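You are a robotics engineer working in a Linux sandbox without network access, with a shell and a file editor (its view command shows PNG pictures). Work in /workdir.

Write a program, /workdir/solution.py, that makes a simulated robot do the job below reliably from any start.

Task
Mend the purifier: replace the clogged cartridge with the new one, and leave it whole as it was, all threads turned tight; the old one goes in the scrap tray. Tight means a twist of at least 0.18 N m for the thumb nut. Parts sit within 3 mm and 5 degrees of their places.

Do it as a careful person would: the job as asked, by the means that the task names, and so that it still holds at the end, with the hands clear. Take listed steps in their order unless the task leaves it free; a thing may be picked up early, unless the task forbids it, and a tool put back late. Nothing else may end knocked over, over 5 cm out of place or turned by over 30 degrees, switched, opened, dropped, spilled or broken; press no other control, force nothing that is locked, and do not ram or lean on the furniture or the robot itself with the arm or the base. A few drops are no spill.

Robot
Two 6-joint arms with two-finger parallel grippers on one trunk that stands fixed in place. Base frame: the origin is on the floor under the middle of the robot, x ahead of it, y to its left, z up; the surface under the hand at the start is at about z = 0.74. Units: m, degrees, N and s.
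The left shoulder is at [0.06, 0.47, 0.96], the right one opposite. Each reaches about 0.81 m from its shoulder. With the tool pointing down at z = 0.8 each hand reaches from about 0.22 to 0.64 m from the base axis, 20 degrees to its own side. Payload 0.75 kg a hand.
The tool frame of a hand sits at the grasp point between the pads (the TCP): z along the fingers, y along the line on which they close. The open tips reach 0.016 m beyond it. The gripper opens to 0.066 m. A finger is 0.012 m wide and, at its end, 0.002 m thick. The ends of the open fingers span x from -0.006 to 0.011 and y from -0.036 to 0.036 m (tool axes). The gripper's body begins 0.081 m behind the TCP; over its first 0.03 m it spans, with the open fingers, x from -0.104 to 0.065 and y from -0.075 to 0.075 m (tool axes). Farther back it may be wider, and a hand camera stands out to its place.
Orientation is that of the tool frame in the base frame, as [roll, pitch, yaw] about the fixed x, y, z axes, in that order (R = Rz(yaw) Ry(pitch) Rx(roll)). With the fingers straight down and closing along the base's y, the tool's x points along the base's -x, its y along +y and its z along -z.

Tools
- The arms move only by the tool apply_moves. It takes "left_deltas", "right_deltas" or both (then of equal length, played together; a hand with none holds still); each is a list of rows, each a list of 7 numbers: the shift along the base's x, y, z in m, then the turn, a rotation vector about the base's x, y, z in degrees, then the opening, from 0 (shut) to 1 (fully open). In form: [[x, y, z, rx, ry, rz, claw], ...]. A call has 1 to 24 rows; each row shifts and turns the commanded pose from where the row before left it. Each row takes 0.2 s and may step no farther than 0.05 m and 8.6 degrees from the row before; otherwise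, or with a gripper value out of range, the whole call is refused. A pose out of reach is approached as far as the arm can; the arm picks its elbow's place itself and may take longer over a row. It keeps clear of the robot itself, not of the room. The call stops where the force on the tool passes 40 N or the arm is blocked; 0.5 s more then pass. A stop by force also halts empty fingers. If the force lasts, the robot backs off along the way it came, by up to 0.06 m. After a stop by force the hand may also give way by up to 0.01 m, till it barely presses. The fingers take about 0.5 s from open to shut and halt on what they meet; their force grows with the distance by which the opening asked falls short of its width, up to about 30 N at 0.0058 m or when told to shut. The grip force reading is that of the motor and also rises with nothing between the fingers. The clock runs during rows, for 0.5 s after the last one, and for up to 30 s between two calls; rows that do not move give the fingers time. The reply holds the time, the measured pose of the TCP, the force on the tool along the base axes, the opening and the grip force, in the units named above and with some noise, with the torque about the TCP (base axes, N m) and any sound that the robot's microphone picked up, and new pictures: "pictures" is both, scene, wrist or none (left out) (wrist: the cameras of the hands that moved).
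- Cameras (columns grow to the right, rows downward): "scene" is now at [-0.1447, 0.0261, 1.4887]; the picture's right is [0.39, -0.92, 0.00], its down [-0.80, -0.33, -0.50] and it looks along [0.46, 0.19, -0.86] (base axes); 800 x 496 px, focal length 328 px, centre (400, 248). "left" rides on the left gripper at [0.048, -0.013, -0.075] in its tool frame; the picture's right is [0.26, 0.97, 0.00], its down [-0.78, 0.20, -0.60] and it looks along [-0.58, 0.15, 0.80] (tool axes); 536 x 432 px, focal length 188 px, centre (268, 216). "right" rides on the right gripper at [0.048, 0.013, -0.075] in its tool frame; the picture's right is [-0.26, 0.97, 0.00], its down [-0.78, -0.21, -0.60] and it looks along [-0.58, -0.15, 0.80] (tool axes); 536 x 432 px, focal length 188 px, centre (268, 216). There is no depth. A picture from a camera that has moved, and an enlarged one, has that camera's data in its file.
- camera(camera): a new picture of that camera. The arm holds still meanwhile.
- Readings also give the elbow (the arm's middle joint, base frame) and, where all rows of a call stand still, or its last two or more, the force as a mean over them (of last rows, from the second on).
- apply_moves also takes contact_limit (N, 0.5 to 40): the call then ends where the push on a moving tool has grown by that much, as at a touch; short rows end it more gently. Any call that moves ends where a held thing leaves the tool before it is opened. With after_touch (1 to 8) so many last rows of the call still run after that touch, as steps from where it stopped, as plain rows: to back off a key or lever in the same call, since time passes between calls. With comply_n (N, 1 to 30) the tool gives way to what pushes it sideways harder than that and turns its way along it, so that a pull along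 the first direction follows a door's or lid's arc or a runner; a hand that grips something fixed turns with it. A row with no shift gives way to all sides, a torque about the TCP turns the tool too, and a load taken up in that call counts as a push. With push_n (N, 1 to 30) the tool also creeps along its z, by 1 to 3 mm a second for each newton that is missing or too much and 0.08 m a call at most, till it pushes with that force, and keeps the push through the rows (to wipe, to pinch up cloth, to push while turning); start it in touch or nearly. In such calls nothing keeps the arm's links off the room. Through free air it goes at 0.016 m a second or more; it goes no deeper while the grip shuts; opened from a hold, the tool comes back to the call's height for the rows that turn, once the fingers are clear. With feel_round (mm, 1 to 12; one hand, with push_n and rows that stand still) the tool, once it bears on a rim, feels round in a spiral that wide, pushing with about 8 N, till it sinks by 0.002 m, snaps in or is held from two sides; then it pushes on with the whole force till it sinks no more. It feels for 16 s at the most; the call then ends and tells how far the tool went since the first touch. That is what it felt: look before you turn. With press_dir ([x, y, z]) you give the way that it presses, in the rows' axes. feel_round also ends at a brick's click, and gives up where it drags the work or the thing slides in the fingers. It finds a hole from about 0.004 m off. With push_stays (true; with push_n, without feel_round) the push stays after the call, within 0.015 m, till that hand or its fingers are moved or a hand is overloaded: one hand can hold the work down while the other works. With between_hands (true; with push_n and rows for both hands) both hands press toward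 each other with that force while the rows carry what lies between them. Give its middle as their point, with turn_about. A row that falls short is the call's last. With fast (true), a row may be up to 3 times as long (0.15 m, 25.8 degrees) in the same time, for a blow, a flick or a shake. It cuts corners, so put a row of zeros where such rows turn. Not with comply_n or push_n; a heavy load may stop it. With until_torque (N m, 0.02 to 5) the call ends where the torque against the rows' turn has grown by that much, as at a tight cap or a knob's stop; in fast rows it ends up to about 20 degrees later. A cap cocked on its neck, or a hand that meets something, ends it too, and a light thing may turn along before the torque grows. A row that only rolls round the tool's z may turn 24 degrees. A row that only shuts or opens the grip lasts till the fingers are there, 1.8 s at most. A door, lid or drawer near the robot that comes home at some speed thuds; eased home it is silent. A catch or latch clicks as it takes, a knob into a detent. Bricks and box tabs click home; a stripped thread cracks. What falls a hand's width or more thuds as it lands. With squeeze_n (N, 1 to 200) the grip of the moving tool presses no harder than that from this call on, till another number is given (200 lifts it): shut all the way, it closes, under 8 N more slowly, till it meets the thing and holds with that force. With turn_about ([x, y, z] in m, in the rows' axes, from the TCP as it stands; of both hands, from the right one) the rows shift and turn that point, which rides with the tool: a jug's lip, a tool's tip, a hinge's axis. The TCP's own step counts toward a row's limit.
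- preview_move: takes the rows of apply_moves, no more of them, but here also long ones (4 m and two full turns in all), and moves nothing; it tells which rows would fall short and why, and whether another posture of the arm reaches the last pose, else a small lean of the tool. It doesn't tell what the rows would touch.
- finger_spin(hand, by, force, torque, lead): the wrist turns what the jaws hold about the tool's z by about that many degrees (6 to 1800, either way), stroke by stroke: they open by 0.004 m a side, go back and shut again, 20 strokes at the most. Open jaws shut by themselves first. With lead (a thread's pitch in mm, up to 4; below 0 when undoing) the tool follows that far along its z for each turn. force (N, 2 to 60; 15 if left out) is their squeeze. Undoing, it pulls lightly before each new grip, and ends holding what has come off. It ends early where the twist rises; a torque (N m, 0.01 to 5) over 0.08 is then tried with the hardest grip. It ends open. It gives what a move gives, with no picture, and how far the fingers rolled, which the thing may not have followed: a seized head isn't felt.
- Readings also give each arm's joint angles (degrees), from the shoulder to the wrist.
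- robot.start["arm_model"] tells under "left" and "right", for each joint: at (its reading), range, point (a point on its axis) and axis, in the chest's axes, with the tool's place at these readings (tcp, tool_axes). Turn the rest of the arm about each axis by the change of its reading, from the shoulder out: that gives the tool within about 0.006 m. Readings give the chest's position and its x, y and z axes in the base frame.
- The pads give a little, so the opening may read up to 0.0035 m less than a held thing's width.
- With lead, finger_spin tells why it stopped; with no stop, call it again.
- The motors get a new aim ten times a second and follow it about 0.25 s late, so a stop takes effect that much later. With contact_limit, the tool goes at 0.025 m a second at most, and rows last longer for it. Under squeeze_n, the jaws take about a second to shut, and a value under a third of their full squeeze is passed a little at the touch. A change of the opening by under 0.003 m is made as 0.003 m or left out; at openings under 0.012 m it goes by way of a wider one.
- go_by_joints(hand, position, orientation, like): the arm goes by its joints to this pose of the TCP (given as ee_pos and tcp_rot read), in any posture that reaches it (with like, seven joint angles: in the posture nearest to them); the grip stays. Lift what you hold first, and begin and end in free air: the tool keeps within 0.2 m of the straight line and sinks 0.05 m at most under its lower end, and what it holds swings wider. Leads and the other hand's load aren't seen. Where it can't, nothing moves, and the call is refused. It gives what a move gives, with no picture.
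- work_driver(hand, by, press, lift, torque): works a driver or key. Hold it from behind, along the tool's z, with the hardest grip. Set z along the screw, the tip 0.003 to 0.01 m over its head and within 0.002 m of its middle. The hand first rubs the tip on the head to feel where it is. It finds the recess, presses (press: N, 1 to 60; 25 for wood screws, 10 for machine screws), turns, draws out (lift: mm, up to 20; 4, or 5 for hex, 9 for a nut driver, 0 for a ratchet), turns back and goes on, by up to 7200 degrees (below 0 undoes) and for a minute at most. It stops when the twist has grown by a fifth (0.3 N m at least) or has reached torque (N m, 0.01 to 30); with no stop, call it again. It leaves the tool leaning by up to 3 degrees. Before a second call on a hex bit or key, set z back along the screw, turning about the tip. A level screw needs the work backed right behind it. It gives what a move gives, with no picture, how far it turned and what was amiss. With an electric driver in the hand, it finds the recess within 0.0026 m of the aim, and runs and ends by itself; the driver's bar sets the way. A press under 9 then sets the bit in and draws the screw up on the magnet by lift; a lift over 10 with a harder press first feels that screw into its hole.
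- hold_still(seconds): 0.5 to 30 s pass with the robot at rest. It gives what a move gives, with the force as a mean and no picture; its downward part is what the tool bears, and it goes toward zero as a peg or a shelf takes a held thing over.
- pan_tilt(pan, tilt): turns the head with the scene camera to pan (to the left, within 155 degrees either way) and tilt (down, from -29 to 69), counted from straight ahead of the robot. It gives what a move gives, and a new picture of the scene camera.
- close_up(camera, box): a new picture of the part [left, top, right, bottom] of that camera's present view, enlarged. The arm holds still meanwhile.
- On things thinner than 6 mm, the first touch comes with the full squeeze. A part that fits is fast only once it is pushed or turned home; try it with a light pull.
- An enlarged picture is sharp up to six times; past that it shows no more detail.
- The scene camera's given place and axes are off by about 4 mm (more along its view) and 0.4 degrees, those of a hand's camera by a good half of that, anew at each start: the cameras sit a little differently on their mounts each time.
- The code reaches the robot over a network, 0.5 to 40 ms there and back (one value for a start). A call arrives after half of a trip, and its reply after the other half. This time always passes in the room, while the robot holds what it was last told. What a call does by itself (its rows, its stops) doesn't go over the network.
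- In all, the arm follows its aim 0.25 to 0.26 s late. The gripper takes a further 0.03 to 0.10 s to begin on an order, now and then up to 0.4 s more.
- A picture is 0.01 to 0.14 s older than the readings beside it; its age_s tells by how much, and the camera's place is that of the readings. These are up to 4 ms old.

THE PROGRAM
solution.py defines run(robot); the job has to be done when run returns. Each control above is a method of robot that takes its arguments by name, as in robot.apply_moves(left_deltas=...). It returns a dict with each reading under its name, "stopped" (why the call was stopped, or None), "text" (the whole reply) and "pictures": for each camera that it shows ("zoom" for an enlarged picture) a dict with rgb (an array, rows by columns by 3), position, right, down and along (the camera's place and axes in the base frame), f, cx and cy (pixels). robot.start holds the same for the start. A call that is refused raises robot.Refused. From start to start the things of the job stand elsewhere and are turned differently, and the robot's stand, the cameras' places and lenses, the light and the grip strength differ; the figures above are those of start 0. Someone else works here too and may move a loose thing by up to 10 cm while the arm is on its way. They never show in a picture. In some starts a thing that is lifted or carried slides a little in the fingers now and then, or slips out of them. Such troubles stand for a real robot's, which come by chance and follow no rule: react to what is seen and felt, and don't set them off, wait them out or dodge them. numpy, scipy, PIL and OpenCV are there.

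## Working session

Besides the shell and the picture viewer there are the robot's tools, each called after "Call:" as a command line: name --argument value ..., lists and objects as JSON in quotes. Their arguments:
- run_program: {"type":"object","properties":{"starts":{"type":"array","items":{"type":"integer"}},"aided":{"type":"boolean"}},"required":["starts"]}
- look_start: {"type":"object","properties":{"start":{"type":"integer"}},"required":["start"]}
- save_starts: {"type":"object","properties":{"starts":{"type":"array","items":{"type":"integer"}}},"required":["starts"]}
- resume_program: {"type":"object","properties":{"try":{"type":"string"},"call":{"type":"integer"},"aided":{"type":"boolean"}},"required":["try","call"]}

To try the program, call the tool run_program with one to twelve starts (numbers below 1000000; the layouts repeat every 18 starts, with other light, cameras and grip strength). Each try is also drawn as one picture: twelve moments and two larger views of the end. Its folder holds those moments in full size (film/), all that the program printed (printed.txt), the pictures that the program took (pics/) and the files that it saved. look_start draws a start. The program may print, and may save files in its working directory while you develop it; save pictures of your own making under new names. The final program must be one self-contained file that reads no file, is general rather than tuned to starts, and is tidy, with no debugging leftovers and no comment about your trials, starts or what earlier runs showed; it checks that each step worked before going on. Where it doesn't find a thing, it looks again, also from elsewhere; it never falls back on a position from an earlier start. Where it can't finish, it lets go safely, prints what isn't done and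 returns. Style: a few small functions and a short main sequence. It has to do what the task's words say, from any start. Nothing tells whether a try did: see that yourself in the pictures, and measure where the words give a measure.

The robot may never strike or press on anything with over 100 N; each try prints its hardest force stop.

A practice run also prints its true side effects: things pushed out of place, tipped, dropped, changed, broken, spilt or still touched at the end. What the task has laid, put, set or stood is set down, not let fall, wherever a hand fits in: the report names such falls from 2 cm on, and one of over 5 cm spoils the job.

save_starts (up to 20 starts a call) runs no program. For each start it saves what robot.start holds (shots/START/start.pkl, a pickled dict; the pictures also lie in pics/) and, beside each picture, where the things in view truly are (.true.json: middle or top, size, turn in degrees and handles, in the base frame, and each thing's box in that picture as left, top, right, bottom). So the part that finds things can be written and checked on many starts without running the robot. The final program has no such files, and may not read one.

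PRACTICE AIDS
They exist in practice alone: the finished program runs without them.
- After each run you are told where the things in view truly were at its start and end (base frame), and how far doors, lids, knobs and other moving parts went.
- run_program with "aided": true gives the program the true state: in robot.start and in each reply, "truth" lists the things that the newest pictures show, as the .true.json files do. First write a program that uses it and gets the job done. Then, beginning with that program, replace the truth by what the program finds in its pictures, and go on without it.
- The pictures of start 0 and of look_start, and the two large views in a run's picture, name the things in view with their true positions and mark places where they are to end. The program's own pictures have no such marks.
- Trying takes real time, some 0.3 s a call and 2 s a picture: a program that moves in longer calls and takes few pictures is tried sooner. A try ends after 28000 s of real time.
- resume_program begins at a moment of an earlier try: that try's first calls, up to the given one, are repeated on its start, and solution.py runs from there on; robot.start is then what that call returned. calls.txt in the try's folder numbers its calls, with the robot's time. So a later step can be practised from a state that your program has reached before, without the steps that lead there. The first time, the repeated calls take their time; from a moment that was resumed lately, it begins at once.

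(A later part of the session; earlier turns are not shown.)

```bash
cd /workdir; cat > solution.py <<'E'
import numpy as np
from PIL import Image
def run(robot):
    print([m for m in dir(robot) if not m.startswith('_')])
    T={t['name']:t for t in robot.start['truth']} if isinstance(robot.start['truth'],list) else robot.start['truth']
    print(robot.start['truth'])
    import json
    pic=robot.start['pictures']['scene']
    def proj(p):
        d=np.array(p)-pic['position']
        return np.array([d@pic['right'],d@pic['down']])/(d@pic['along'])*pic['f']+[pic['cx'],pic['cy']]
    def zoom(p,w):
        u=proj(p); r=robot.close_up(camera='scene',box=[int(u[0]-w),int(u[1]-w*.62),int(u[0]+w),int(u[1]+w*.62)])
        print(r['text'], {k:(v if k!='rgb' else v.shape) for k,v in r['pictures']['zoom'].items()})
    for b in ([470,110,660,250],[610,130,800,300],[460,200,660,380],[580,230,790,420]):
        robot.close_up(camera='scene',box=b)
    c=np.array(T['clear housing']['centre'])
    zoom(c,100); zoom(c+[0,0,.05],50); zoom(c-[0,0,.04],50)
    zoom(T['new cartridge']['centre'],67)
    zoom(T['parts board']['centre'],67)
E
```

```text
(no output)
```

Call:
run_program --starts '[4]' --aided true

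```text
start 4: the program ran to its end; ended at 0 s after 9 calls; force stops 0; side effects: none; picture: runs/002_start4/film.png
truly, at the start (base frame, m): purifier base middle [0.479, 0.078, 0.811], turned -138.0 degrees; centring ring middle [0.485, 0.083, 0.766], turned -138.0 degrees; centring ring middle [0.485, 0.083, 0.834], turned -138.0 degrees; carbon block middle [0.485, 0.083, 0.849], turned -138.0 degrees; clear housing middle [0.485, 0.083, 0.812], turned -138.0 degrees; housing lid middle [0.485, 0.083, 0.864], turned -138.0 degrees; new cartridge middle [0.512, 0.219, 0.759], turned 82.0 degrees; thumb nut middle [0.485, 0.083, 0.879], turned -138.0 degrees; clogged cartridge middle [0.485, 0.083, 0.8], turned -138.0 degrees; filter scrap top [0.375, -0.314, 0.744], turned -70.0 degrees; scrap tray middle [0.375, -0.314, 0.755], turned -70.0 degrees; parts board middle [0.408, 0.25, 0.752], turned -90.0 degrees; leaflet middle [0.625, -0.253, 0.873], turned -82.0 degrees
truly, at the end (base frame, m): purifier base middle [0.479, 0.078, 0.811], turned -138.0 degrees; centring ring middle [0.485, 0.083, 0.766], turned -138.0 degrees; centring ring middle [0.485, 0.083, 0.834], turned -138.0 degrees; carbon block middle [0.485, 0.083, 0.849], turned -138.0 degrees; clear housing middle [0.485, 0.083, 0.812], turned -138.0 degrees; housing lid middle [0.485, 0.083, 0.864], turned -138.0 degrees; new cartridge middle [0.512, 0.219, 0.759], turned 82.0 degrees; thumb nut middle [0.485, 0.083, 0.879], turned -138.0 degrees; clogged cartridge middle [0.485, 0.083, 0.8], turned -138.0 degrees; filter scrap top [0.375, -0.314, 0.744], turned -70.0 degrees; scrap tray middle [0.375, -0.314, 0.755], turned -70.0 degrees; parts board middle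 [0.408, 0.25, 0.752], turned -90.0 degrees; leaflet middle [0.625, -0.253, 0.873], turned -82.0 degrees
ot_top_z': [0.856, 0.872]}, {'name': 'new cartridge', 'centre': [0.512, 0.219, 0.759], 'size': [0.04, 0.04, 0.06], 'yaw': 82.0, 'tilt': 90, 'foot_top_z': [0.731, 0.788]}, {'name': 'thumb nut', 'centre': [0.485, 0.083, 0.879], 'size': [0.028, 0.028, 0.015], 'yaw': -138.0, 'tilt': 0, 'foot_top_z': [0.872, 0.887]}, {'name': 'clogged cartridge', 'centre': [0.485, 0.083, 0.8], 'size': [0.04, 0.04, 0.06], 'yaw': -138.0, 'tilt': 0, 'foot_top_z': [0.77, 0.83]}, {'name': 'filter scrap', 'top': [0.375, -0.314, 0.744], 'size': [0.134, 0.104], 'yaw': -70.0}, {'name': 'scrap tray', 'centre': [0.375, -0.314, 0.755], 'size': [0.14, 0.11, 0.03], 'yaw': -70.0, 'tilt': 0, 'foot_top_z': [0.74, 0.77]}, {'name': 'parts board', 'centre': [0.408, 0.25, 0.752], 'size': [0.1, 0.1, 0.024], 'yaw': -90.0, 'tilt': 0, 'foot_top_z': [0.74, 0.764]}, {'name': 'leaflet', 'centre': [0.625, -0.253, 0.873], 'size': [0.42, 0.193, 0.265], 'yaw': -82.0, 'tilt': 0, 'foot_top_z': [0.74, 1.005]}]
4.00 times; it has an f, cx and cy of its own {'position': array([ 0.0601, -0.8627,  1.1517]), 'right': array([ 0.888 , -0.4599,  0.    ]), 'down': array([-0.1462, -0.2823, -0.9481]), 'along': array([ 0.436 ,  0.8419, -0.3179]), 'f': 2678.5, 'cx': 544.0, 'cy': 268.0, 'age_s': 0.025, 'rgb': (496, 800, 3)}
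8.00 times; it has an f, cx and cy of its own {'position': array([ 0.0601, -0.8627,  1.1517]), 'right': array([ 0.888 , -0.4599,  0.    ]), 'down': array([-0.1462, -0.2823, -0.9481]), 'along': array([ 0.436 ,  0.8419, -0.3179]), 'f': 5357.1, 'cx': 688.0, 'cy': 520.0, 'age_s': 0.045, 'rgb': (496, 800, 3)}
8.00 times; it has an f, cx and cy of its own {'position': array([ 0.0601, -0.8627,  1.1517]), 'right': array([ 0.888 , -0.4599,  0.    ]), 'down': array([-0.1462, -0.2823, -0.9481]), 'along': array([ 0.436 ,  0.8419, -0.3179]), 'f': 5357.1, 'cx': 688.0, 'cy': 104.0, 'age_s': 0.041, 'rgb': (496, 800, 3)}
5.91 times; it has an f, cx and cy of its own {'position': array([ 0.0601, -0.8627,  1.1517]), 'right': array([ 0.888 , -0.4599,  0.    ]), 'down': array([-0.1462, -0.2823, -0.9481]), 'along': array([ 0.436 ,  0.8419, -0.3179]), 'f': 3954.0, 'cx': 713.0, 'cy': 248.0, 'age_s': 0.028, 'rgb': (496, 800, 3)}
5.97 times; it has an f, cx and cy of its own {'position': array([ 0.0601, -0.8627,  1.1517]), 'right': array([ 0.888 , -0.4599,  0.    ]), 'down': array([-0.1462, -0.2823, -0.9481]), 'along': array([ 0.436 ,  0.8419, -0.3179]), 'f': 3997.8, 'cx': 1068.7, 'cy': 203.2, 'age_s': 0.038, 'rgb': (496, 800, 3)}
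```

```bash
cd /workdir; ls -R runs/002_start4; head -c 1200 runs/002_start4/printed.txt; cat runs/002_start4/calls.txt
cat > mont.py <<'E'
import sys
from PIL import Image, ImageDraw
def mont(files,out,cols=2,w=800):
    ims=[Image.open(f).convert('RGB') for f in files]
    h=max(int(i.height*w/i.width) for i in ims)
    M=Image.new('RGB',(cols*w,h*((len(ims)+cols-1)//cols)))
    for k,i in enumerate(ims):
        j=i.resize((w,int(i.height*w/i.width)),Image.LANCZOS)
        ImageDraw.Draw(j).text((4,4),'/'.join(files[k].split('/')[-3:]),fill=(255,255,0))
        M.paste(j,((k%cols)*w,(k//cols)*h))
    M.save(out)
if __name__=='__main__':
    mont(sys.argv[4:],sys.argv[1],int(sys.argv[2]),int(sys.argv[3]))
E
cd runs/002_start4/pics; F=($(ls *zoom*.png)); python3 /workdir/mont.py /tmp/a.png 2 800 ${F[@]:0:4}; python3 /workdir/mont.py /tmp/b.png 2 800 ${F[@]:4:5}
```

```text
runs/002_start4:
calls.txt
film
film.png
pics
printed.txt
solution.py

runs/002_start4/film:
00_0s.png
01_0s.png
02_0s.png
03_0s.png
04_0s.png
05_0s.png
06_0s.png
07_0s.png
08_0s.png
09_0s.png
10_0s.png
11_0s.png

runs/002_start4/pics:
000_left.json
000_left.png
000_right.json
000_right.png
000_scene.json
000_scene.png
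001_zoom.json
001_zoom.png
002_zoom.json
002_zoom.png
003_zoom.json
003_zoom.png
004_zoom.json
004_zoom.png
005_zoom.json
005_zoom.png
006_zoom.json
006_zoom.png
007_zoom.json
007_zoom.png
008_zoom.json
008_zoom.png
009_zoom.json
009_zoom.png
['Refused', 'start']
[{'name': 'purifier base', 'centre': [0.479, 0.078, 0.811], 'size': [0.139, 0.124, 0.142], 'yaw': -138.0, 'tilt': 0, 'foot_top_z': [0.74, 0.882]}, {'name': 'centring ring', 'centre': [0.485, 0.083, 0.766], 'size': [0.034, 0.034, 0.008], 'yaw': -138.0, 'tilt': 0, 'foot_top_z': [0.762, 0.77]}, {'name': 'centring ring', 'centre': [0.485, 0.083, 0.834], 'size': [0.034, 0.034, 0.008], 'yaw': -138.0, 'tilt': 0, 'foot_top_z': [0.83, 0.838]}, {'name': 'carbon block', 'centre': [0.485, 0.083, 0.849], 'size': [0.04, 0.04, 0.022], 'yaw': -138.0, 'tilt': 0, 'foot_top_z': [0.838, 0.86]}, {'name': 'clear housing', 'centre': [0.485, 0.083, 0.812], 'size': [0.058, 0.058, 0.1], 'yaw': -138.0, 'tilt': 0, 'foot_top_z': [0.762, 0.862]}, {'name': 'housing lid', 'centre': [0.485, 0.083, 0.864], 'size': [0.058, 0.058, 0.016], 'yaw': -138.0, 'tilt': 0, 'foot_top_z': [0.856, 0.872]}, {'name': 'new cartridge', 'centre': [0.512, 0.219, 0.759], 'size': [0.04, 0.04, 0.06], 'yaw': 82.0, 'tilt': 90, 'foot_top_z': [0.731, 0.788]}, {'name': 'thumb nut', 'centre': [0.485, 0.083, 0.879], 'size': [0.028, 0.028, 0.015], 'yaw': -138.0, 'tilt': 0, 'foot_top_z': [0.872, 0.887]}, {'name': 'clogged car1 0.0 s close_up
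2 0.1 s close_up
3 0.1 s close_up
4 0.1 s close_up
5 0.1 s close_up
6 0.1 s close_up
7 0.1 s close_up
8 0.2 s close_up
9 0.2 s close_up
```

View /tmp/a.png

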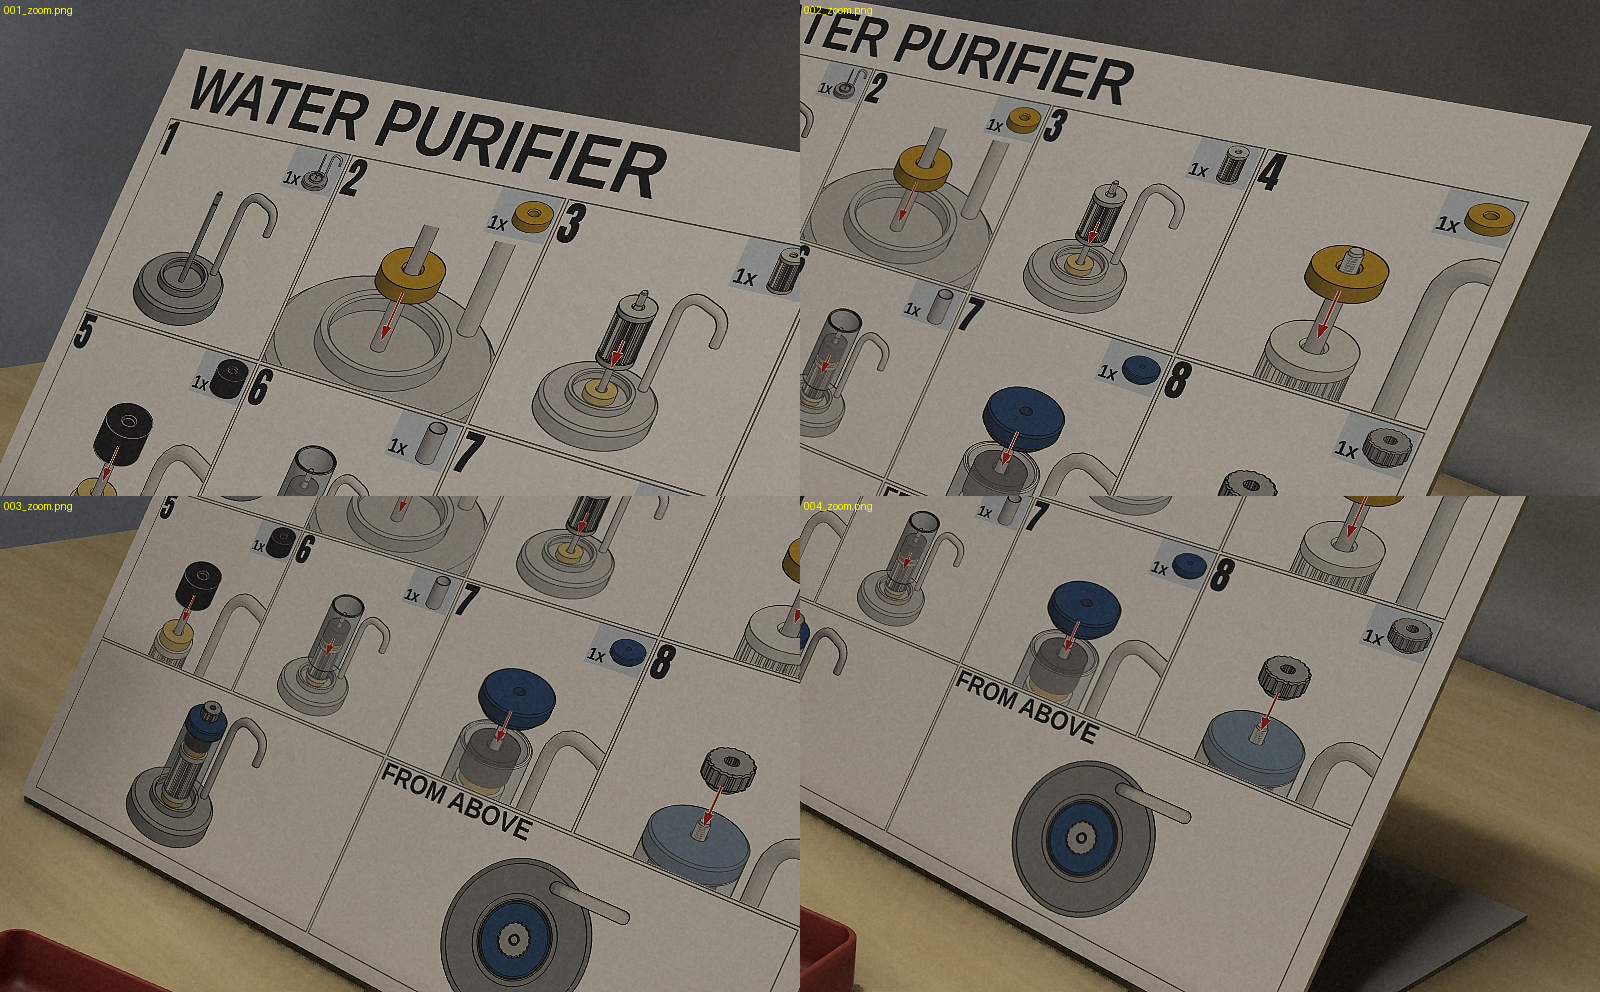

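View /tmp/b.png

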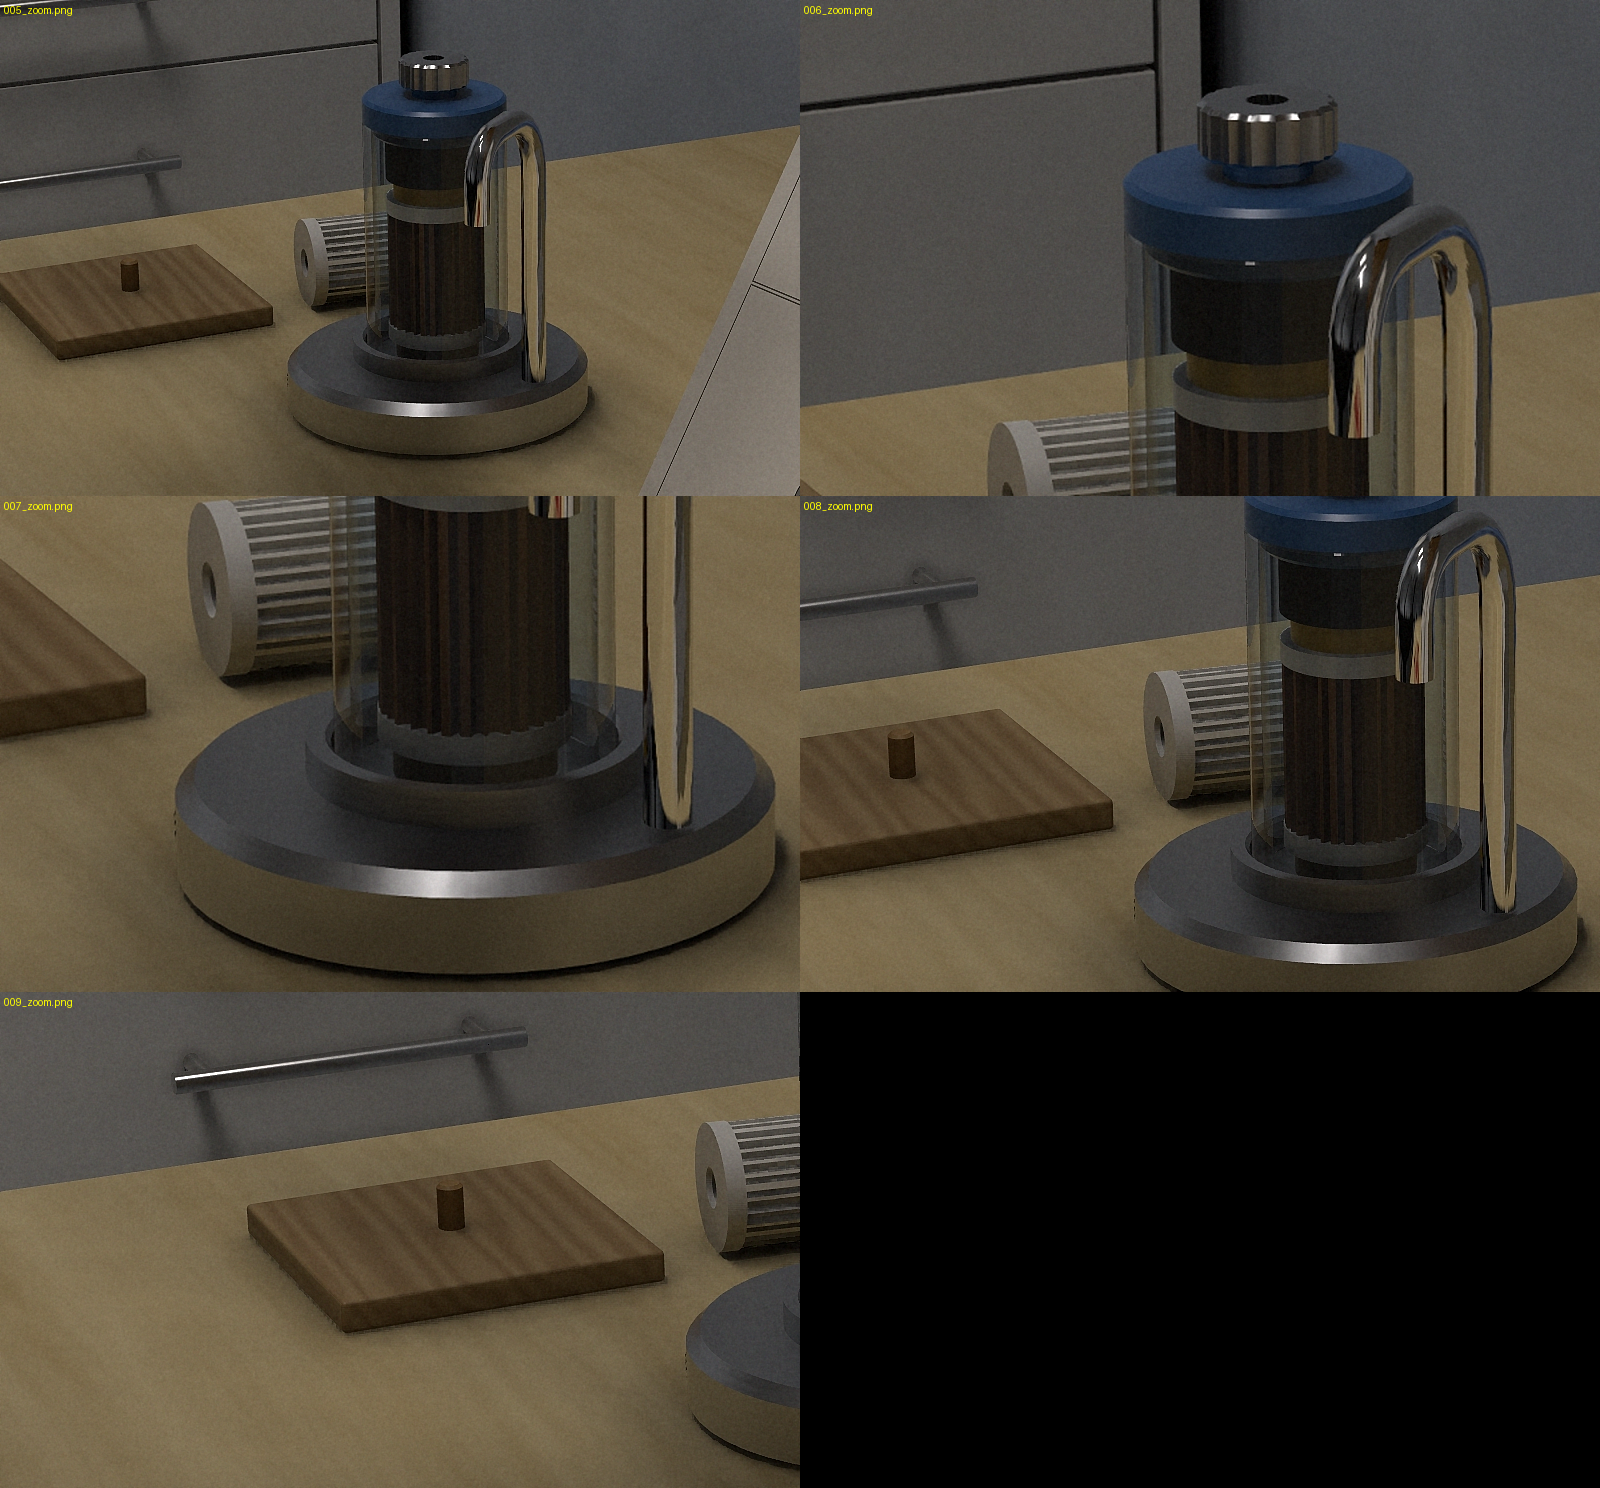

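```bash
cd /workdir; cat > solution.py <<'E'
import numpy as np, pickle
from scipy.spatial.transform import Rotation as Rot
np.set_printoptions(precision=4,suppress=True,linewidth=160)
LOG=[]
def frame(head,tilt):
    return Rot.from_euler('z',head,degrees=True).as_matrix()@Rot.from_euler('y',-tilt,degrees=True).as_matrix()@np.diag([-1.,1,-1])
class Arm:
    def __init__(s,robot,side):
        s.robot,s.side,s.last,s.claw=robot,side,robot.start,1.0
    @property
    def p(s): return np.array(s.last[s.side+'_ee_pos'])
    @property
    def R(s): return Rot.from_euler('xyz',s.last[s.side+'_tcp_rot'],degrees=True).as_matrix()
    def shift(s,d,w=np.zeros(3),still=0,**kw):
        n=max(1,int(np.ceil(max(np.linalg.norm(d)/0.03,np.linalg.norm(w)/7))))
        rows=[[*map(float,np.array(d)/n),*map(float,np.array(w)/n),s.claw]]*n+[[0]*6+[s.claw]]*still
        s.last=s.robot.apply_moves(**{s.side+'_deltas':rows},**kw)
        return s.last
    def err(s,p,R): return p-s.p, Rot.from_matrix(R@s.R.T).as_rotvec(degrees=True)
    def go(s,p,R,n=4):
        for i in range(n):
            r=s.shift(*s.err(p,R))
            e=s.err(p,R)
            print(' it',i,e[0]*1000,e[1],r['stopped'],r[s.side+'_wrist_force'],r['clock'])
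def run(robot):
    T={t['name']:t for t in robot.start['truth']}
    c=np.array(T['thumb nut']['centre'])
    a=Arm(robot,'left')
    head=np.degrees(np.arctan2(c[1]-.47,c[0]-.06))
    def shot(tag):
        r=robot.camera(camera='left'); pic=r['pictures']['left']
        LOG.append((tag,{k:v for k,v in a.last.items() if k!='pictures'},pic))
        print(tag,a.last['left_joint angles'])
        return r
    u=np.array([np.cos(np.radians(head)),np.sin(np.radians(head)),0])
    a.go(c+[0,0,.12]-u*.08,frame(head,0)); print(shot('a')['text']); print(a.last['text'])
    a.go(c+[0,0,.06]-u*.04,frame(head,0)); shot('b')
    robot.close_up(camera='left',box=[134,40,402,256])
    a.go(c+[0,0,.045],frame(head,0)); shot('c')
    robot.close_up(camera='left',box=[134,40,402,256])
    a.go(c+[0,0,.05],frame(head,25)); shot('d')
    robot.close_up(camera='left',box=[134,40,402,256])
    for ax in range(3):
        for sg in (1,-1):
            for i in range(6):
                p=a.p; d=np.zeros(3); d[ax]=sg*.001
                a.shift(d); print(ax,sg,(a.p-p)*1000,a.last['left_wrist_force'],a.last['left_tcp_rot'])
    a.go(c+[0,0,.05],frame(head,45)); shot('e')
    for cl in (.6,.3,0):
        a.claw=cl; a.shift(np.zeros(3),still=2); shot('claw%g'%cl); print(a.last['left_width'],a.last['left_grasp_force'])
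    pickle.dump(LOG,open('log.pkl','wb'))
E
```

```text
(no output)
```

Call:
run_program --starts '[4]' --aided true

```text
start 4: the program ran to its end; ended at 47 s after 70 calls; force stops 0; side effects: none; picture: runs/003_start4/film.png
truly, at the start (base frame, m): purifier base middle [0.479, 0.078, 0.811], turned -138.0 degrees; centring ring middle [0.485, 0.083, 0.766], turned -138.0 degrees; centring ring middle [0.485, 0.083, 0.834], turned -138.0 degrees; carbon block middle [0.485, 0.083, 0.849], turned -138.0 degrees; clear housing middle [0.485, 0.083, 0.812], turned -138.0 degrees; housing lid middle [0.485, 0.083, 0.864], turned -138.0 degrees; new cartridge middle [0.512, 0.219, 0.759], turned 82.0 degrees; thumb nut middle [0.485, 0.083, 0.879], turned -138.0 degrees; clogged cartridge middle [0.485, 0.083, 0.8], turned -138.0 degrees; filter scrap top [0.375, -0.314, 0.744], turned -70.0 degrees; scrap tray middle [0.375, -0.314, 0.755], turned -70.0 degrees; parts board middle [0.408, 0.25, 0.752], turned -90.0 degrees; leaflet middle [0.625, -0.253, 0.873], turned -82.0 degrees
truly, at the end (base frame, m): purifier base middle [0.479, 0.078, 0.811], turned -138.0 degrees; centring ring middle [0.485, 0.083, 0.766], turned -138.0 degrees; centring ring middle [0.485, 0.083, 0.834], turned -138.0 degrees; carbon block middle [0.485, 0.083, 0.849], turned -138.0 degrees; clear housing middle [0.485, 0.083, 0.812], turned -138.0 degrees; housing lid middle [0.485, 0.083, 0.864], turned -138.0 degrees; new cartridge middle [0.512, 0.219, 0.759], turned 82.0 degrees; thumb nut middle [0.485, 0.083, 0.879], turned -138.0 degrees; clogged cartridge middle [0.485, 0.083, 0.8], turned -138.0 degrees; filter scrap top [0.375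, -0.314, 0.744], turned -70.0 degrees; parts board middle [0.408, 0.25, 0.752], turned -90.0 degrees; scrap tray middle [0.375, -0.314, 0.755], turned -70.0 degrees; leaflet middle [0.625, -0.253, 0.873], turned -82.0 degrees; blue towel middle [0.839, 0.182, 0.77], its own corners [[0.913, 0.287, 0.754], [0.831, 0.201, 0.741], [0.836, 0.036, 0.741], [0.767, 0.217, 0.741]], 15% lying open
0 1 [ 1.1 -0.4  2.3] [-1.5, 1.4, -1.2] [-180.0, 25.4, 137.7]
0 1 [ 0.7 -0.1  1.1] [-3.1, 1.0, -2.0] [179.9, 25.5, 137.6]
0 1 [ 1.7 -0.8  3.3] [-2.7, 2.6, -1.2] [179.9, 25.7, 137.6]
0 -1 [0.1 0.  0.1] [1.0, -0.4, 0.6] [179.9, 25.8, 137.6]
0 -1 [0. 0. 0.] [1.6, -2.3, 0.3] [179.9, 25.8, 137.6]
0 -1 [-0.6  0.7 -0.8] [3.2, -2.7, 1.0] [179.9, 25.6, 137.6]
0 -1 [-0.5  0.2 -0.8] [3.2, -3.1, -0.3] [180.0, 25.5, 137.7]
0 -1 [-0.6 -0.1 -1.7] [3.3, -3.5, 0.0] [180.0, 25.5, 137.7]
0 -1 [-0.6  0.1 -0.5] [5.4, -3.9, 0.4] [-180.0, 25.3, 137.7]
1 1 [-1.7  1.2 -2.8] [4.9, -5.2, 0.6] [180.0, 25.1, 137.7]
1 1 [0.  0.1 0. ] [5.2, -4.5, -0.7] [180.0, 25.1, 137.7]
1 1 [-0.2  0.3 -0.9] [4.9, -5.2, -0.1] [180.0, 24.9, 137.7]
1 1 [-0.9  1.2 -1.6] [5.0, -4.7, -1.3] [180.0, 24.8, 137.7]
1 1 [0.8 0.8 0.5] [5.3, -5.4, 0.0] [179.9, 24.8, 137.6]
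1 1 [-0.3  0.8 -0.2] [4.7, -5.5, -1.4] [179.9, 24.8, 137.6]
1 -1 [0.  0.1 0.2] [1.8, -1.9, -1.6] [179.9, 24.8, 137.6]
1 -1 [0.  0.  0.2] [1.5, -1.7, -1.1] [179.9, 24.9, 137.6]
1 -1 [-0.5 -0.4  0.2] [-0.3, -0.7, -2.1] [-180.0, 24.9, 137.7]
1 -1 [ 0.5 -0.9  1.4] [-0.7, 1.3, -2.5] [-180.0, 25.0, 137.7]
1 -1 [ 0.4 -0.7  1.2] [-1.3, 2.3, -2.1] [-180.0, 25.2, 137.7]
1 -1 [ 0.6 -1.1  2. ] [-2.1, 1.7, -0.5] [180.0, 25.4, 137.7]
2 1 [-0.6 -0.8  0.8] [-1.5, 2.6, -1.1] [180.0, 25.4, 137.7]
2 1 [ 0.  -0.1  0.2] [0.7, 0.0, -1.2] [180.0, 25.4, 137.7]
2 1 [-0.4  0.3 -0.1] [-0.2, 1.0, -2.1] [180.0, 25.3, 137.7]
2 1 [0.  0.  0.2] [-0.9, 1.1, -2.4] [180.0, 25.3, 137.7]
2 1 [-0.2  0.2  0.5] [-1.8, 1.8, -2.1] [-180.0, 25.2, 137.7]
2 1 [-0.2  0.2  0.5] [-1.2, 1.1, -1.4] [-180.0, 25.1, 137.7]
2 -1 [0.1 0.  0.3] [-1.4, 1.0, -0.4] [-180.0, 25.1, 137.7]
2 -1 [ 0.1 -0.1  0.2] [-0.5, 0.4, -1.3] [-180.0, 25.2, 137.7]
2 -1 [ 0.  -0.2  0.1] [0.5, -0.9, -0.6] [-180.0, 25.2, 137.7]
2 -1 [ 0.3 -0.2  0.3] [0.2, 0.1, -0.7] [180.0, 25.3, 137.7]
2 -1 [ 0.1 -0.2  0.2] [-0.3, 0.5, -0.9] [180.0, 25.4, 137.7]
2 -1 [ 0.5 -0.3  0.4] [-0.4, 0.3, -0.4] [180.0, 25.5, 137.6]
 it 0 [-0.6  0.3  7.5] [-0.7265 -0.6909  0.0093] None [5.2, -3.8, -1.6] 41.0
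 it 1 [-0.6  0.5  0.3] [ 0.2845  0.4171 -0.0916] None [3.6, -3.1, -1.1] 41.8
 it 2 [ 1.9 -0.5  1.9] [-0.3226 -0.2469  0.3089] None [1.6, -3.6, -2.9] 42.5
 it 3 [ 1.6 -0.2  1.4] [-0.0581 -0.487  -0.0388] None [-0.9, -0.7, -1.8] 43.2
e [42.3, 22.6, 0.0, 96.1, 0.6, 16.7, -0.3]
claw0.6 [42.3, 22.6, 0.0, 96.1, 0.0, 16.5, 0.0]
0.0399 0.1
claw0.3 [42.3, 22.5, 0.0, 96.1, 1.0, 16.5, -0.9]
0.0201 0.0
claw0 [42.3, 22.5, 0.0, 96.0, -0.9, 16.5, 1.2]
0.0 25.5
```

```bash
cd /workdir; head -62 runs/003_start4/printed.txt; ls runs/003_start4/pics/*.png; python3 mont.py /tmp/a.png 3 536 $(ls runs/003_start4/pics/*.png | tail -11)
```

```text
 it 0 [ 4.0489 -3.5377  0.5   ] [ 0.0413 -0.8475 -0.2238] None [-4.3, 3.8, -1.6] 2.2
 it 1 [-1.2511 -0.5377  0.7   ] [ 0.1478 -0.1348  0.0794] None [-4.1, 3.8, -1.2] 2.9
 it 2 [-0.7511  0.7623  0.2   ] [0.1413 0.0063 0.2795] None [-3.8, 2.1, -0.6] 3.6
 it 3 [-0.9511  0.3623 -1.4   ] [ 0.0673  0.074  -0.1206] None [-4.5, 4.4, -1.6] 4.3
a [42.3, 28.5, 0.0, 60.5, 0.0, 90.9, 0.1]
taken
clock: 4.3
left_ee_pos: [0.4268, 0.1365, 1.0004]
left_tcp_rot: [180.0, 0.1, 137.8]
left_wrist_force: [-4.5, 4.4, -1.6]
left_moment: [-0.11, -0.07, 0.0]
left_width: 0.066
left_grasp_force: 0.0
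left_joint angles: [42.3, 28.5, 0.0, 60.5, 0.0, 90.9, 0.1]
left_elbow: [0.2049, 0.3381, 1.1949]
right_ee_pos: [0.3383, -0.0955, 1.0344]
right_tcp_rot: [-179.2, -0.8, -179.7]
right_wrist_force: [-1.4, -1.3, -0.4]
right_moment: [0.03, -0.06, -0.01]
right_width: 0.066
right_grasp_force: 0.0
right_joint angles: [53.3, 22.8, 0.0, 63.3, 0.2, 95.1, 53.0]
right_elbow: [0.1622, -0.3328, 1.213]
left joints allow a turn about the tool's z of: [170.0, -170.0]
chest position: [0.0001, 0.0002, 0.9602]
chest axes: [[1.0, 0.0, 0.0], [0.0, 1.0, 0.0], [0.0, 0.0, 1.0]]
 it 0 [ 1.9244 -1.3689  4.5   ] [-0.2687 -0.2963 -0.2206] None [-4.5, 4.0, -0.7] 5.4
 it 1 [-1.1756  1.4311 -0.5   ] [0.2023 0.2215 0.1794] None [-5.0, 4.8, -1.3] 6.1
 it 2 [-1.4756  1.0311 -0.5   ] [0.0547 0.3564 0.1789] None [0.3, 0.4, -0.3] 6.8
 it 3 [-0.1756  0.6311 -0.4   ] [ 0.     -0.      0.1794] None [1.6, -2.4, 0.7] 7.6
b [42.4, 39.3, 0.0, 53.6, 0.0, 87.1, -0.2]
 it 0 [ 1.5 -1.5  1.1] [ 0.0068 -0.1413 -0.1207] None [-6.6, 5.9, -1.0] 8.5
 it 1 [ 0.  -0.2 -0.3] [ 0.074  -0.0673 -0.1206] None [-6.7, 5.3, -1.6] 9.2
 it 2 [-0.3 -0.7 -0.6] [-0.2085 -0.0808 -0.1205] None [-7.5, 6.4, -1.6] 9.9
 it 3 [-0.9  1.  -0.8] [-0.1413 -0.0066 -0.0205] None [-7.0, 6.1, -1.6] 10.6
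c [42.4, 54.8, 0.0, 27.5, -0.1, 97.9, 0.0]
 it 0 [ 1.  -0.4 12.7] [-0.875  -1.0967  0.0205] None [6.4, -4.0, -0.3] 12.0
 it 1 [0.4 0.  0.2] [ 0.1346  0.1479 -0.0206] None [4.8, -4.8, -0.5] 12.7
 it 2 [0.4 0.  0. ] [ 0.2019  0.2219 -0.0206] None [3.5, -4.2, -0.4] 13.4
 it 3 [ 1.1 -0.8  0.2] [-0.0673 -0.074  -0.0206] None [-0.2, 0.9, -1.5] 14.1
d [42.3, 29.7, 0.0, 76.0, 0.0, 49.4, 0.0]
0 1 [ 0.5 -0.2  1.3] [-0.7, 0.7, -2.3] [-180.0, 25.0, 137.7]
0 1 [ 0.2 -0.1  0.4] [-1.4, 1.6, -2.9] [-180.0, 25.0, 137.7]
0 1 [ 0.3 -0.4  0.7] [-1.2, 0.4, -1.7] [-180.0, 25.1, 137.7]
0 1 [ 1.1 -0.4  2.3] [-1.5, 1.4, -1.2] [-180.0, 25.4, 137.7]
0 1 [ 0.7 -0.1  1.1] [-3.1, 1.0, -2.0] [179.9, 25.5, 137.6]
0 1 [ 1.7 -0.8  3.3] [-2.7, 2.6, -1.2] [179.9, 25.7, 137.6]
0 -1 [0.1 0.  0.1] [1.0, -0.4, 0.6] [179.9, 25.8, 137.6]
0 -1 [0. 0. 0.] [1.6, -2.3, 0.3] [179.9, 25.8, 137.6]
0 -1 [-0.6  0.7 -0.8] [3.2, -2.7, 1.0] [179.9, 25.6, 137.6]
0 -1 [-0.5  0.2 -0.8] [3.2, -3.1, -0.3] [180.0, 25.5, 137.7]
0 -1 [-0.6 -0.1 -1.7] [3.3, -3.5, 0.0] [180.0, 25.5, 137.7]
0 -1 [-0.6  0.1 -0.5] [5.4, -3.9, 0.4] [-180.0, 25.3, 137.7]
1 1 [-1.7  1.2 -2.8] [4.9, -5.2, 0.6] [180.0, 25.1, 137.7]
1 1 [0.  0.1 0. ] [5.2, -4.5, -0.7] [180.0, 25.1, 137.7]
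1 1 [-0.2  0.3 -0.9] [4.9, -5.2, -0.1] [180.0, 24.9, 137.7]
1 1 [-0.9  1.2 -1.6] [5.0, -4.7, -1.3] [180.0, 24.8, 137.7]
1 1 [0.8 0.8 0.5] [5.3, -5.4, 0.0] [179.9, 24.8, 137.6]
1 1 [-0.3  0.8 -0.2] [4.7, -5.5, -1.4] [179.9, 24.8, 137.6]
1 -1 [0.  0.1 0.2] [1.8, -1.9, -1.6] [179.9, 24.8, 137.6]
1 -1 [0.  0.  0.2] [1.5, -1.7, -1.1] [179.9, 24.9, 137.6]
1 -1 [-0.5 -0.4  0.2] [-0.3, -0.7, -2.1] [-180.0, 24.9, 137.7]
runs/003_start4/pics/000_left.png
runs/003_start4/pics/000_right.png
runs/003_start4/pics/000_scene.png
runs/003_start4/pics/005_left.png
runs/003_start4/pics/011_left.png
runs/003_start4/pics/012_zoom.png
runs/003_start4/pics/018_left.png
runs/003_start4/pics/019_zoom.png
runs/003_start4/pics/024_left.png
runs/003_start4/pics/025_zoom.png
runs/003_start4/pics/071_left.png
runs/003_start4/pics/074_left.png
runs/003_start4/pics/076_left.png
runs/003_start4/pics/078_left.png
```

View /tmp/a.png

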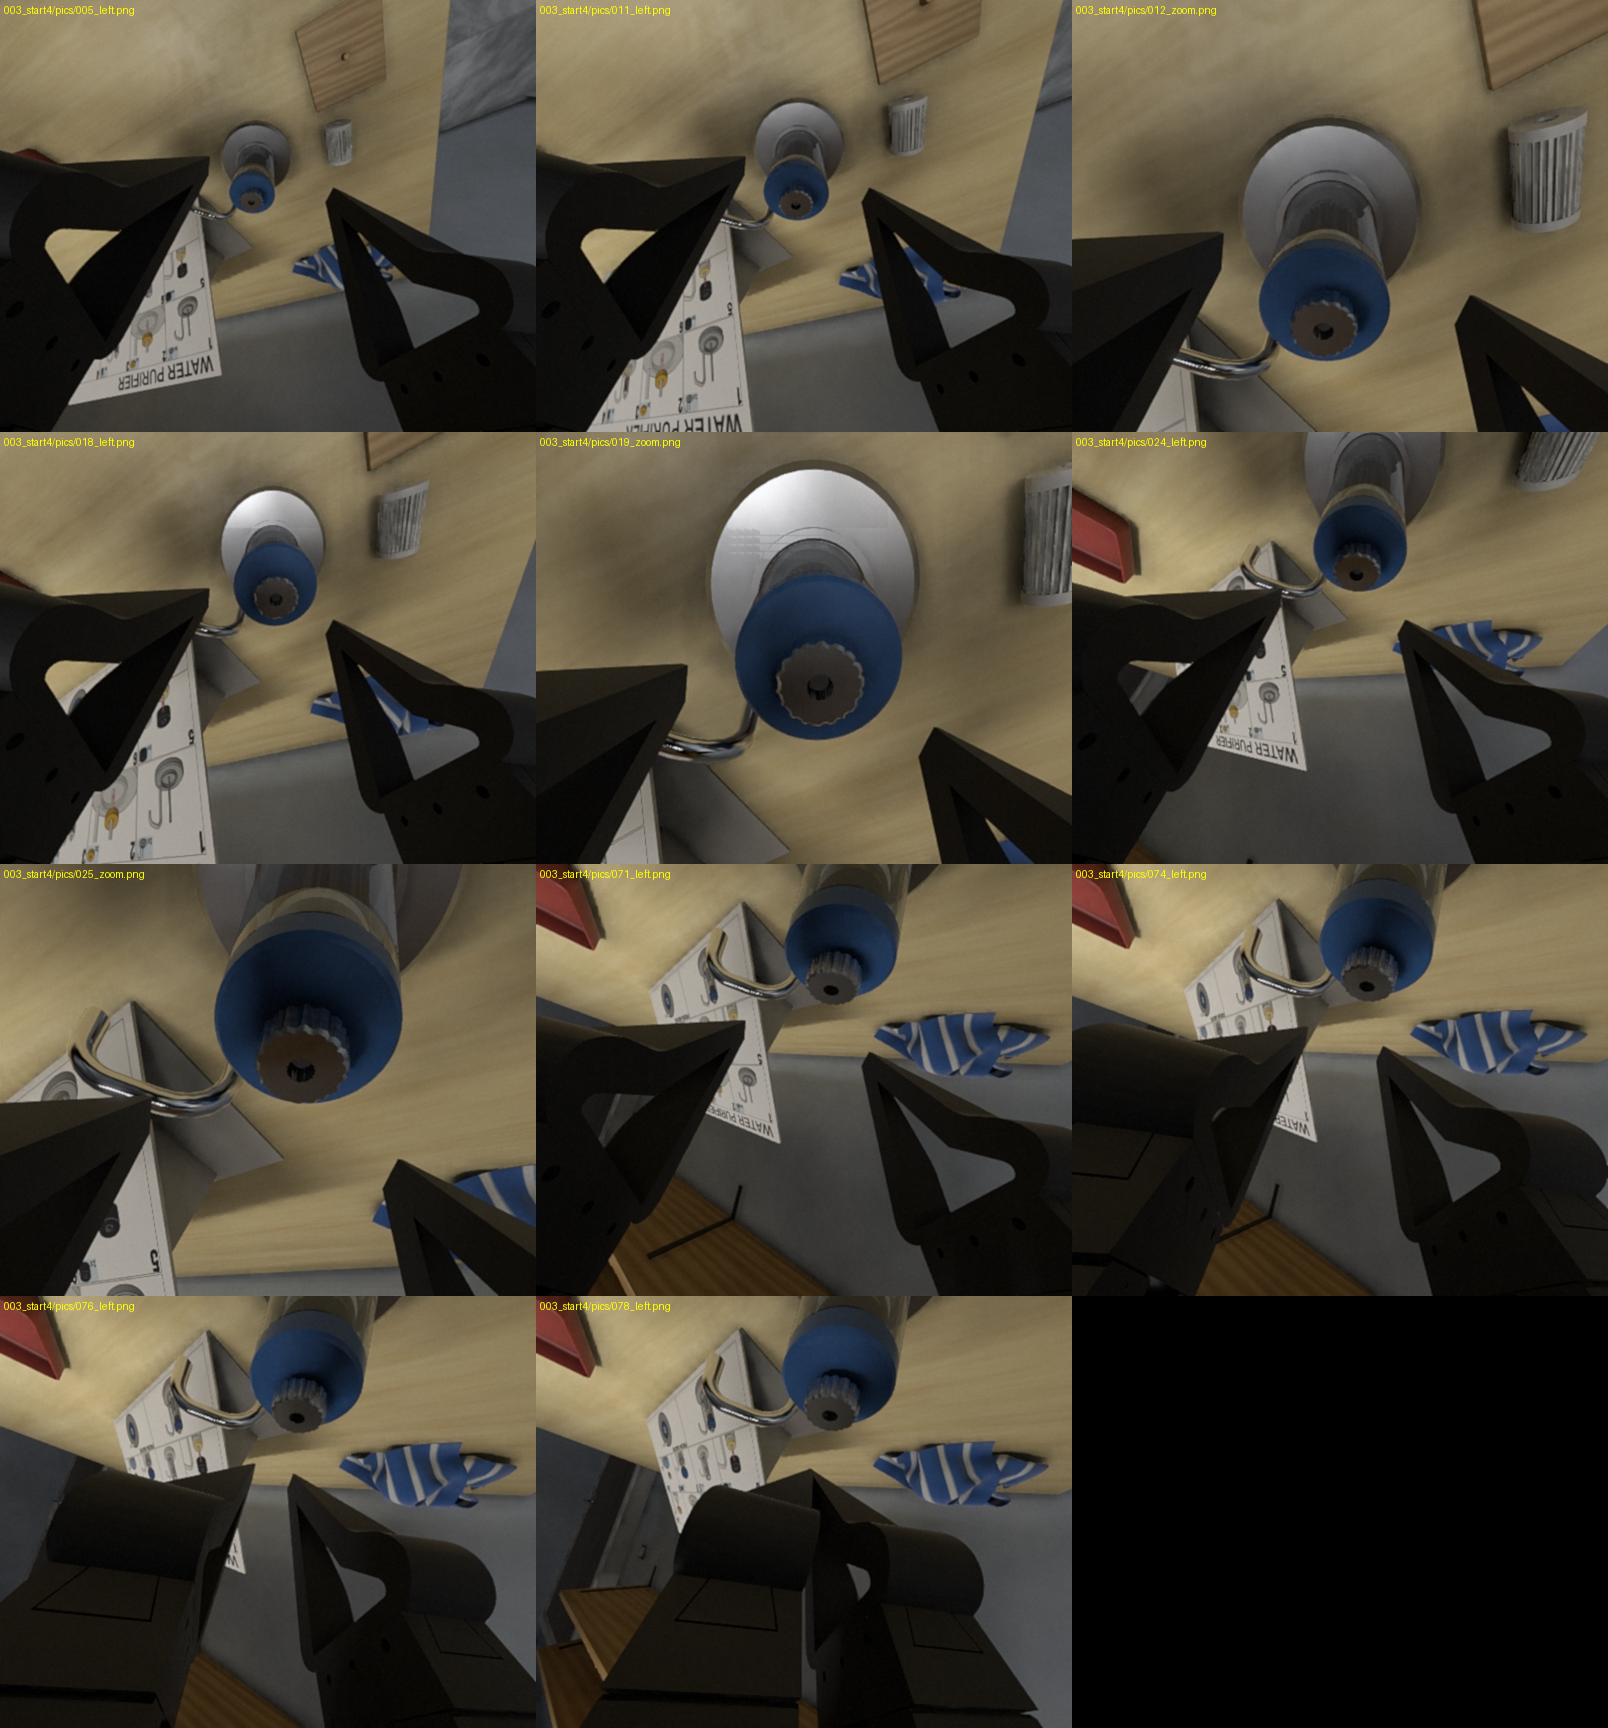

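```bash
cd /workdir; mkdir -p dev; cat > dev/util.py <<'E'
import json, numpy as np, cv2
from PIL import Image
from scipy.spatial.transform import Rotation as Rot
np.set_printoptions(precision=4,suppress=True,linewidth=170)
def load(path):
    path=path.replace('.png','')
    d=json.load(open(path+'.json'))
    for k in ('position','right','down','along'): d[k]=np.array(d[k])
    d['rgb']=np.array(Image.open(path+'.png').convert('RGB'))
    return d
def axes(p): return np.stack([p['right'],p['down'],p['along']],1)
def proj(p,X):
    c=(np.asarray(X)-p['position'])@axes(p)
    return c[...,:2]/c[...,2:]*p['f']+[p['cx'],p['cy']]
def circle(c,r,z,n=200):
    a=np.linspace(0,2*np.pi,n)
    return np.stack([c[0]+r*np.cos(a),c[1]+r*np.sin(a),a*0+z],1)
def draw(im,uv,col=(255,0,0),s=1,rad=0):
    for u in uv:
        if np.all(np.abs(u)<1e4): cv2.circle(im,(int(u[0]*s),int(u[1]*s)),rad,col,-1)
def tile(ims,out,cols=2):
    h=max(i.shape[0] for i in ims); w=max(i.shape[1] for i in ims)
    M=np.zeros((h*((len(ims)+cols-1)//cols),w*cols,3),np.uint8)
    for k,i in enumerate(ims): M[(k//cols)*h:(k//cols)*h+i.shape[0],(k%cols)*w:(k%cols)*w+i.shape[1]]=i
    Image.fromarray(M).save(out)
E
cat > dev/t1.py <<'E'
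from util import *
c=[.485,.083]
ims=[]
for n in ('012_zoom','019_zoom','025_zoom','005_left'):
    p=load('../runs/003_start4/pics/'+n); im=p['rgb'].copy(); print({k:v for k,v in p.items() if k!='rgb'})
    for r,z in ((.062,.758),(.058,.762),(.029,.871),(.014,.887)): draw(im,proj(p,circle(c,r,z)))
    ims.append(im)
tile(ims,'/tmp/a.png')
E
cd dev; python3 t1.py
```

```text
{'position': array([0.4111, 0.1327, 1.0146]), 'right': array([ 0.4648,  0.8854, -0.0023]), 'down': array([ 0.7121, -0.3722,  0.5953]), 'along': array([ 0.5263, -0.2784, -0.8035]), 'f': 375.7, 'cx': 268.0, 'cy': 352.0, 'age_s': 0.037}
{'position': array([0.4413, 0.1053, 1.    ]), 'right': array([ 0.4615,  0.8872, -0.0005]), 'down': array([ 0.7135, -0.3708,  0.5945]), 'along': array([ 0.5272, -0.2747, -0.804 ]), 'f': 375.7, 'cx': 268.0, 'cy': 352.0, 'age_s': 0.037}
{'position': array([0.4194, 0.1254, 0.9767]), 'right': array([ 0.4794,  0.8708, -0.1096]), 'down': array([ 0.4743, -0.1518,  0.8672]), 'along': array([ 0.7384, -0.4677, -0.4858]), 'f': 375.7, 'cx': 268.0, 'cy': 352.0, 'age_s': 0.027}
{'position': array([0.3821, 0.1599, 1.0755]), 'right': array([ 0.4594,  0.8883, -0.002 ]), 'down': array([ 0.7132, -0.3675,  0.5969]), 'along': array([ 0.5295, -0.2757, -0.8023]), 'f': 187.8, 'cx': 268.0, 'cy': 216.0, 'age_s': 0.036}
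```

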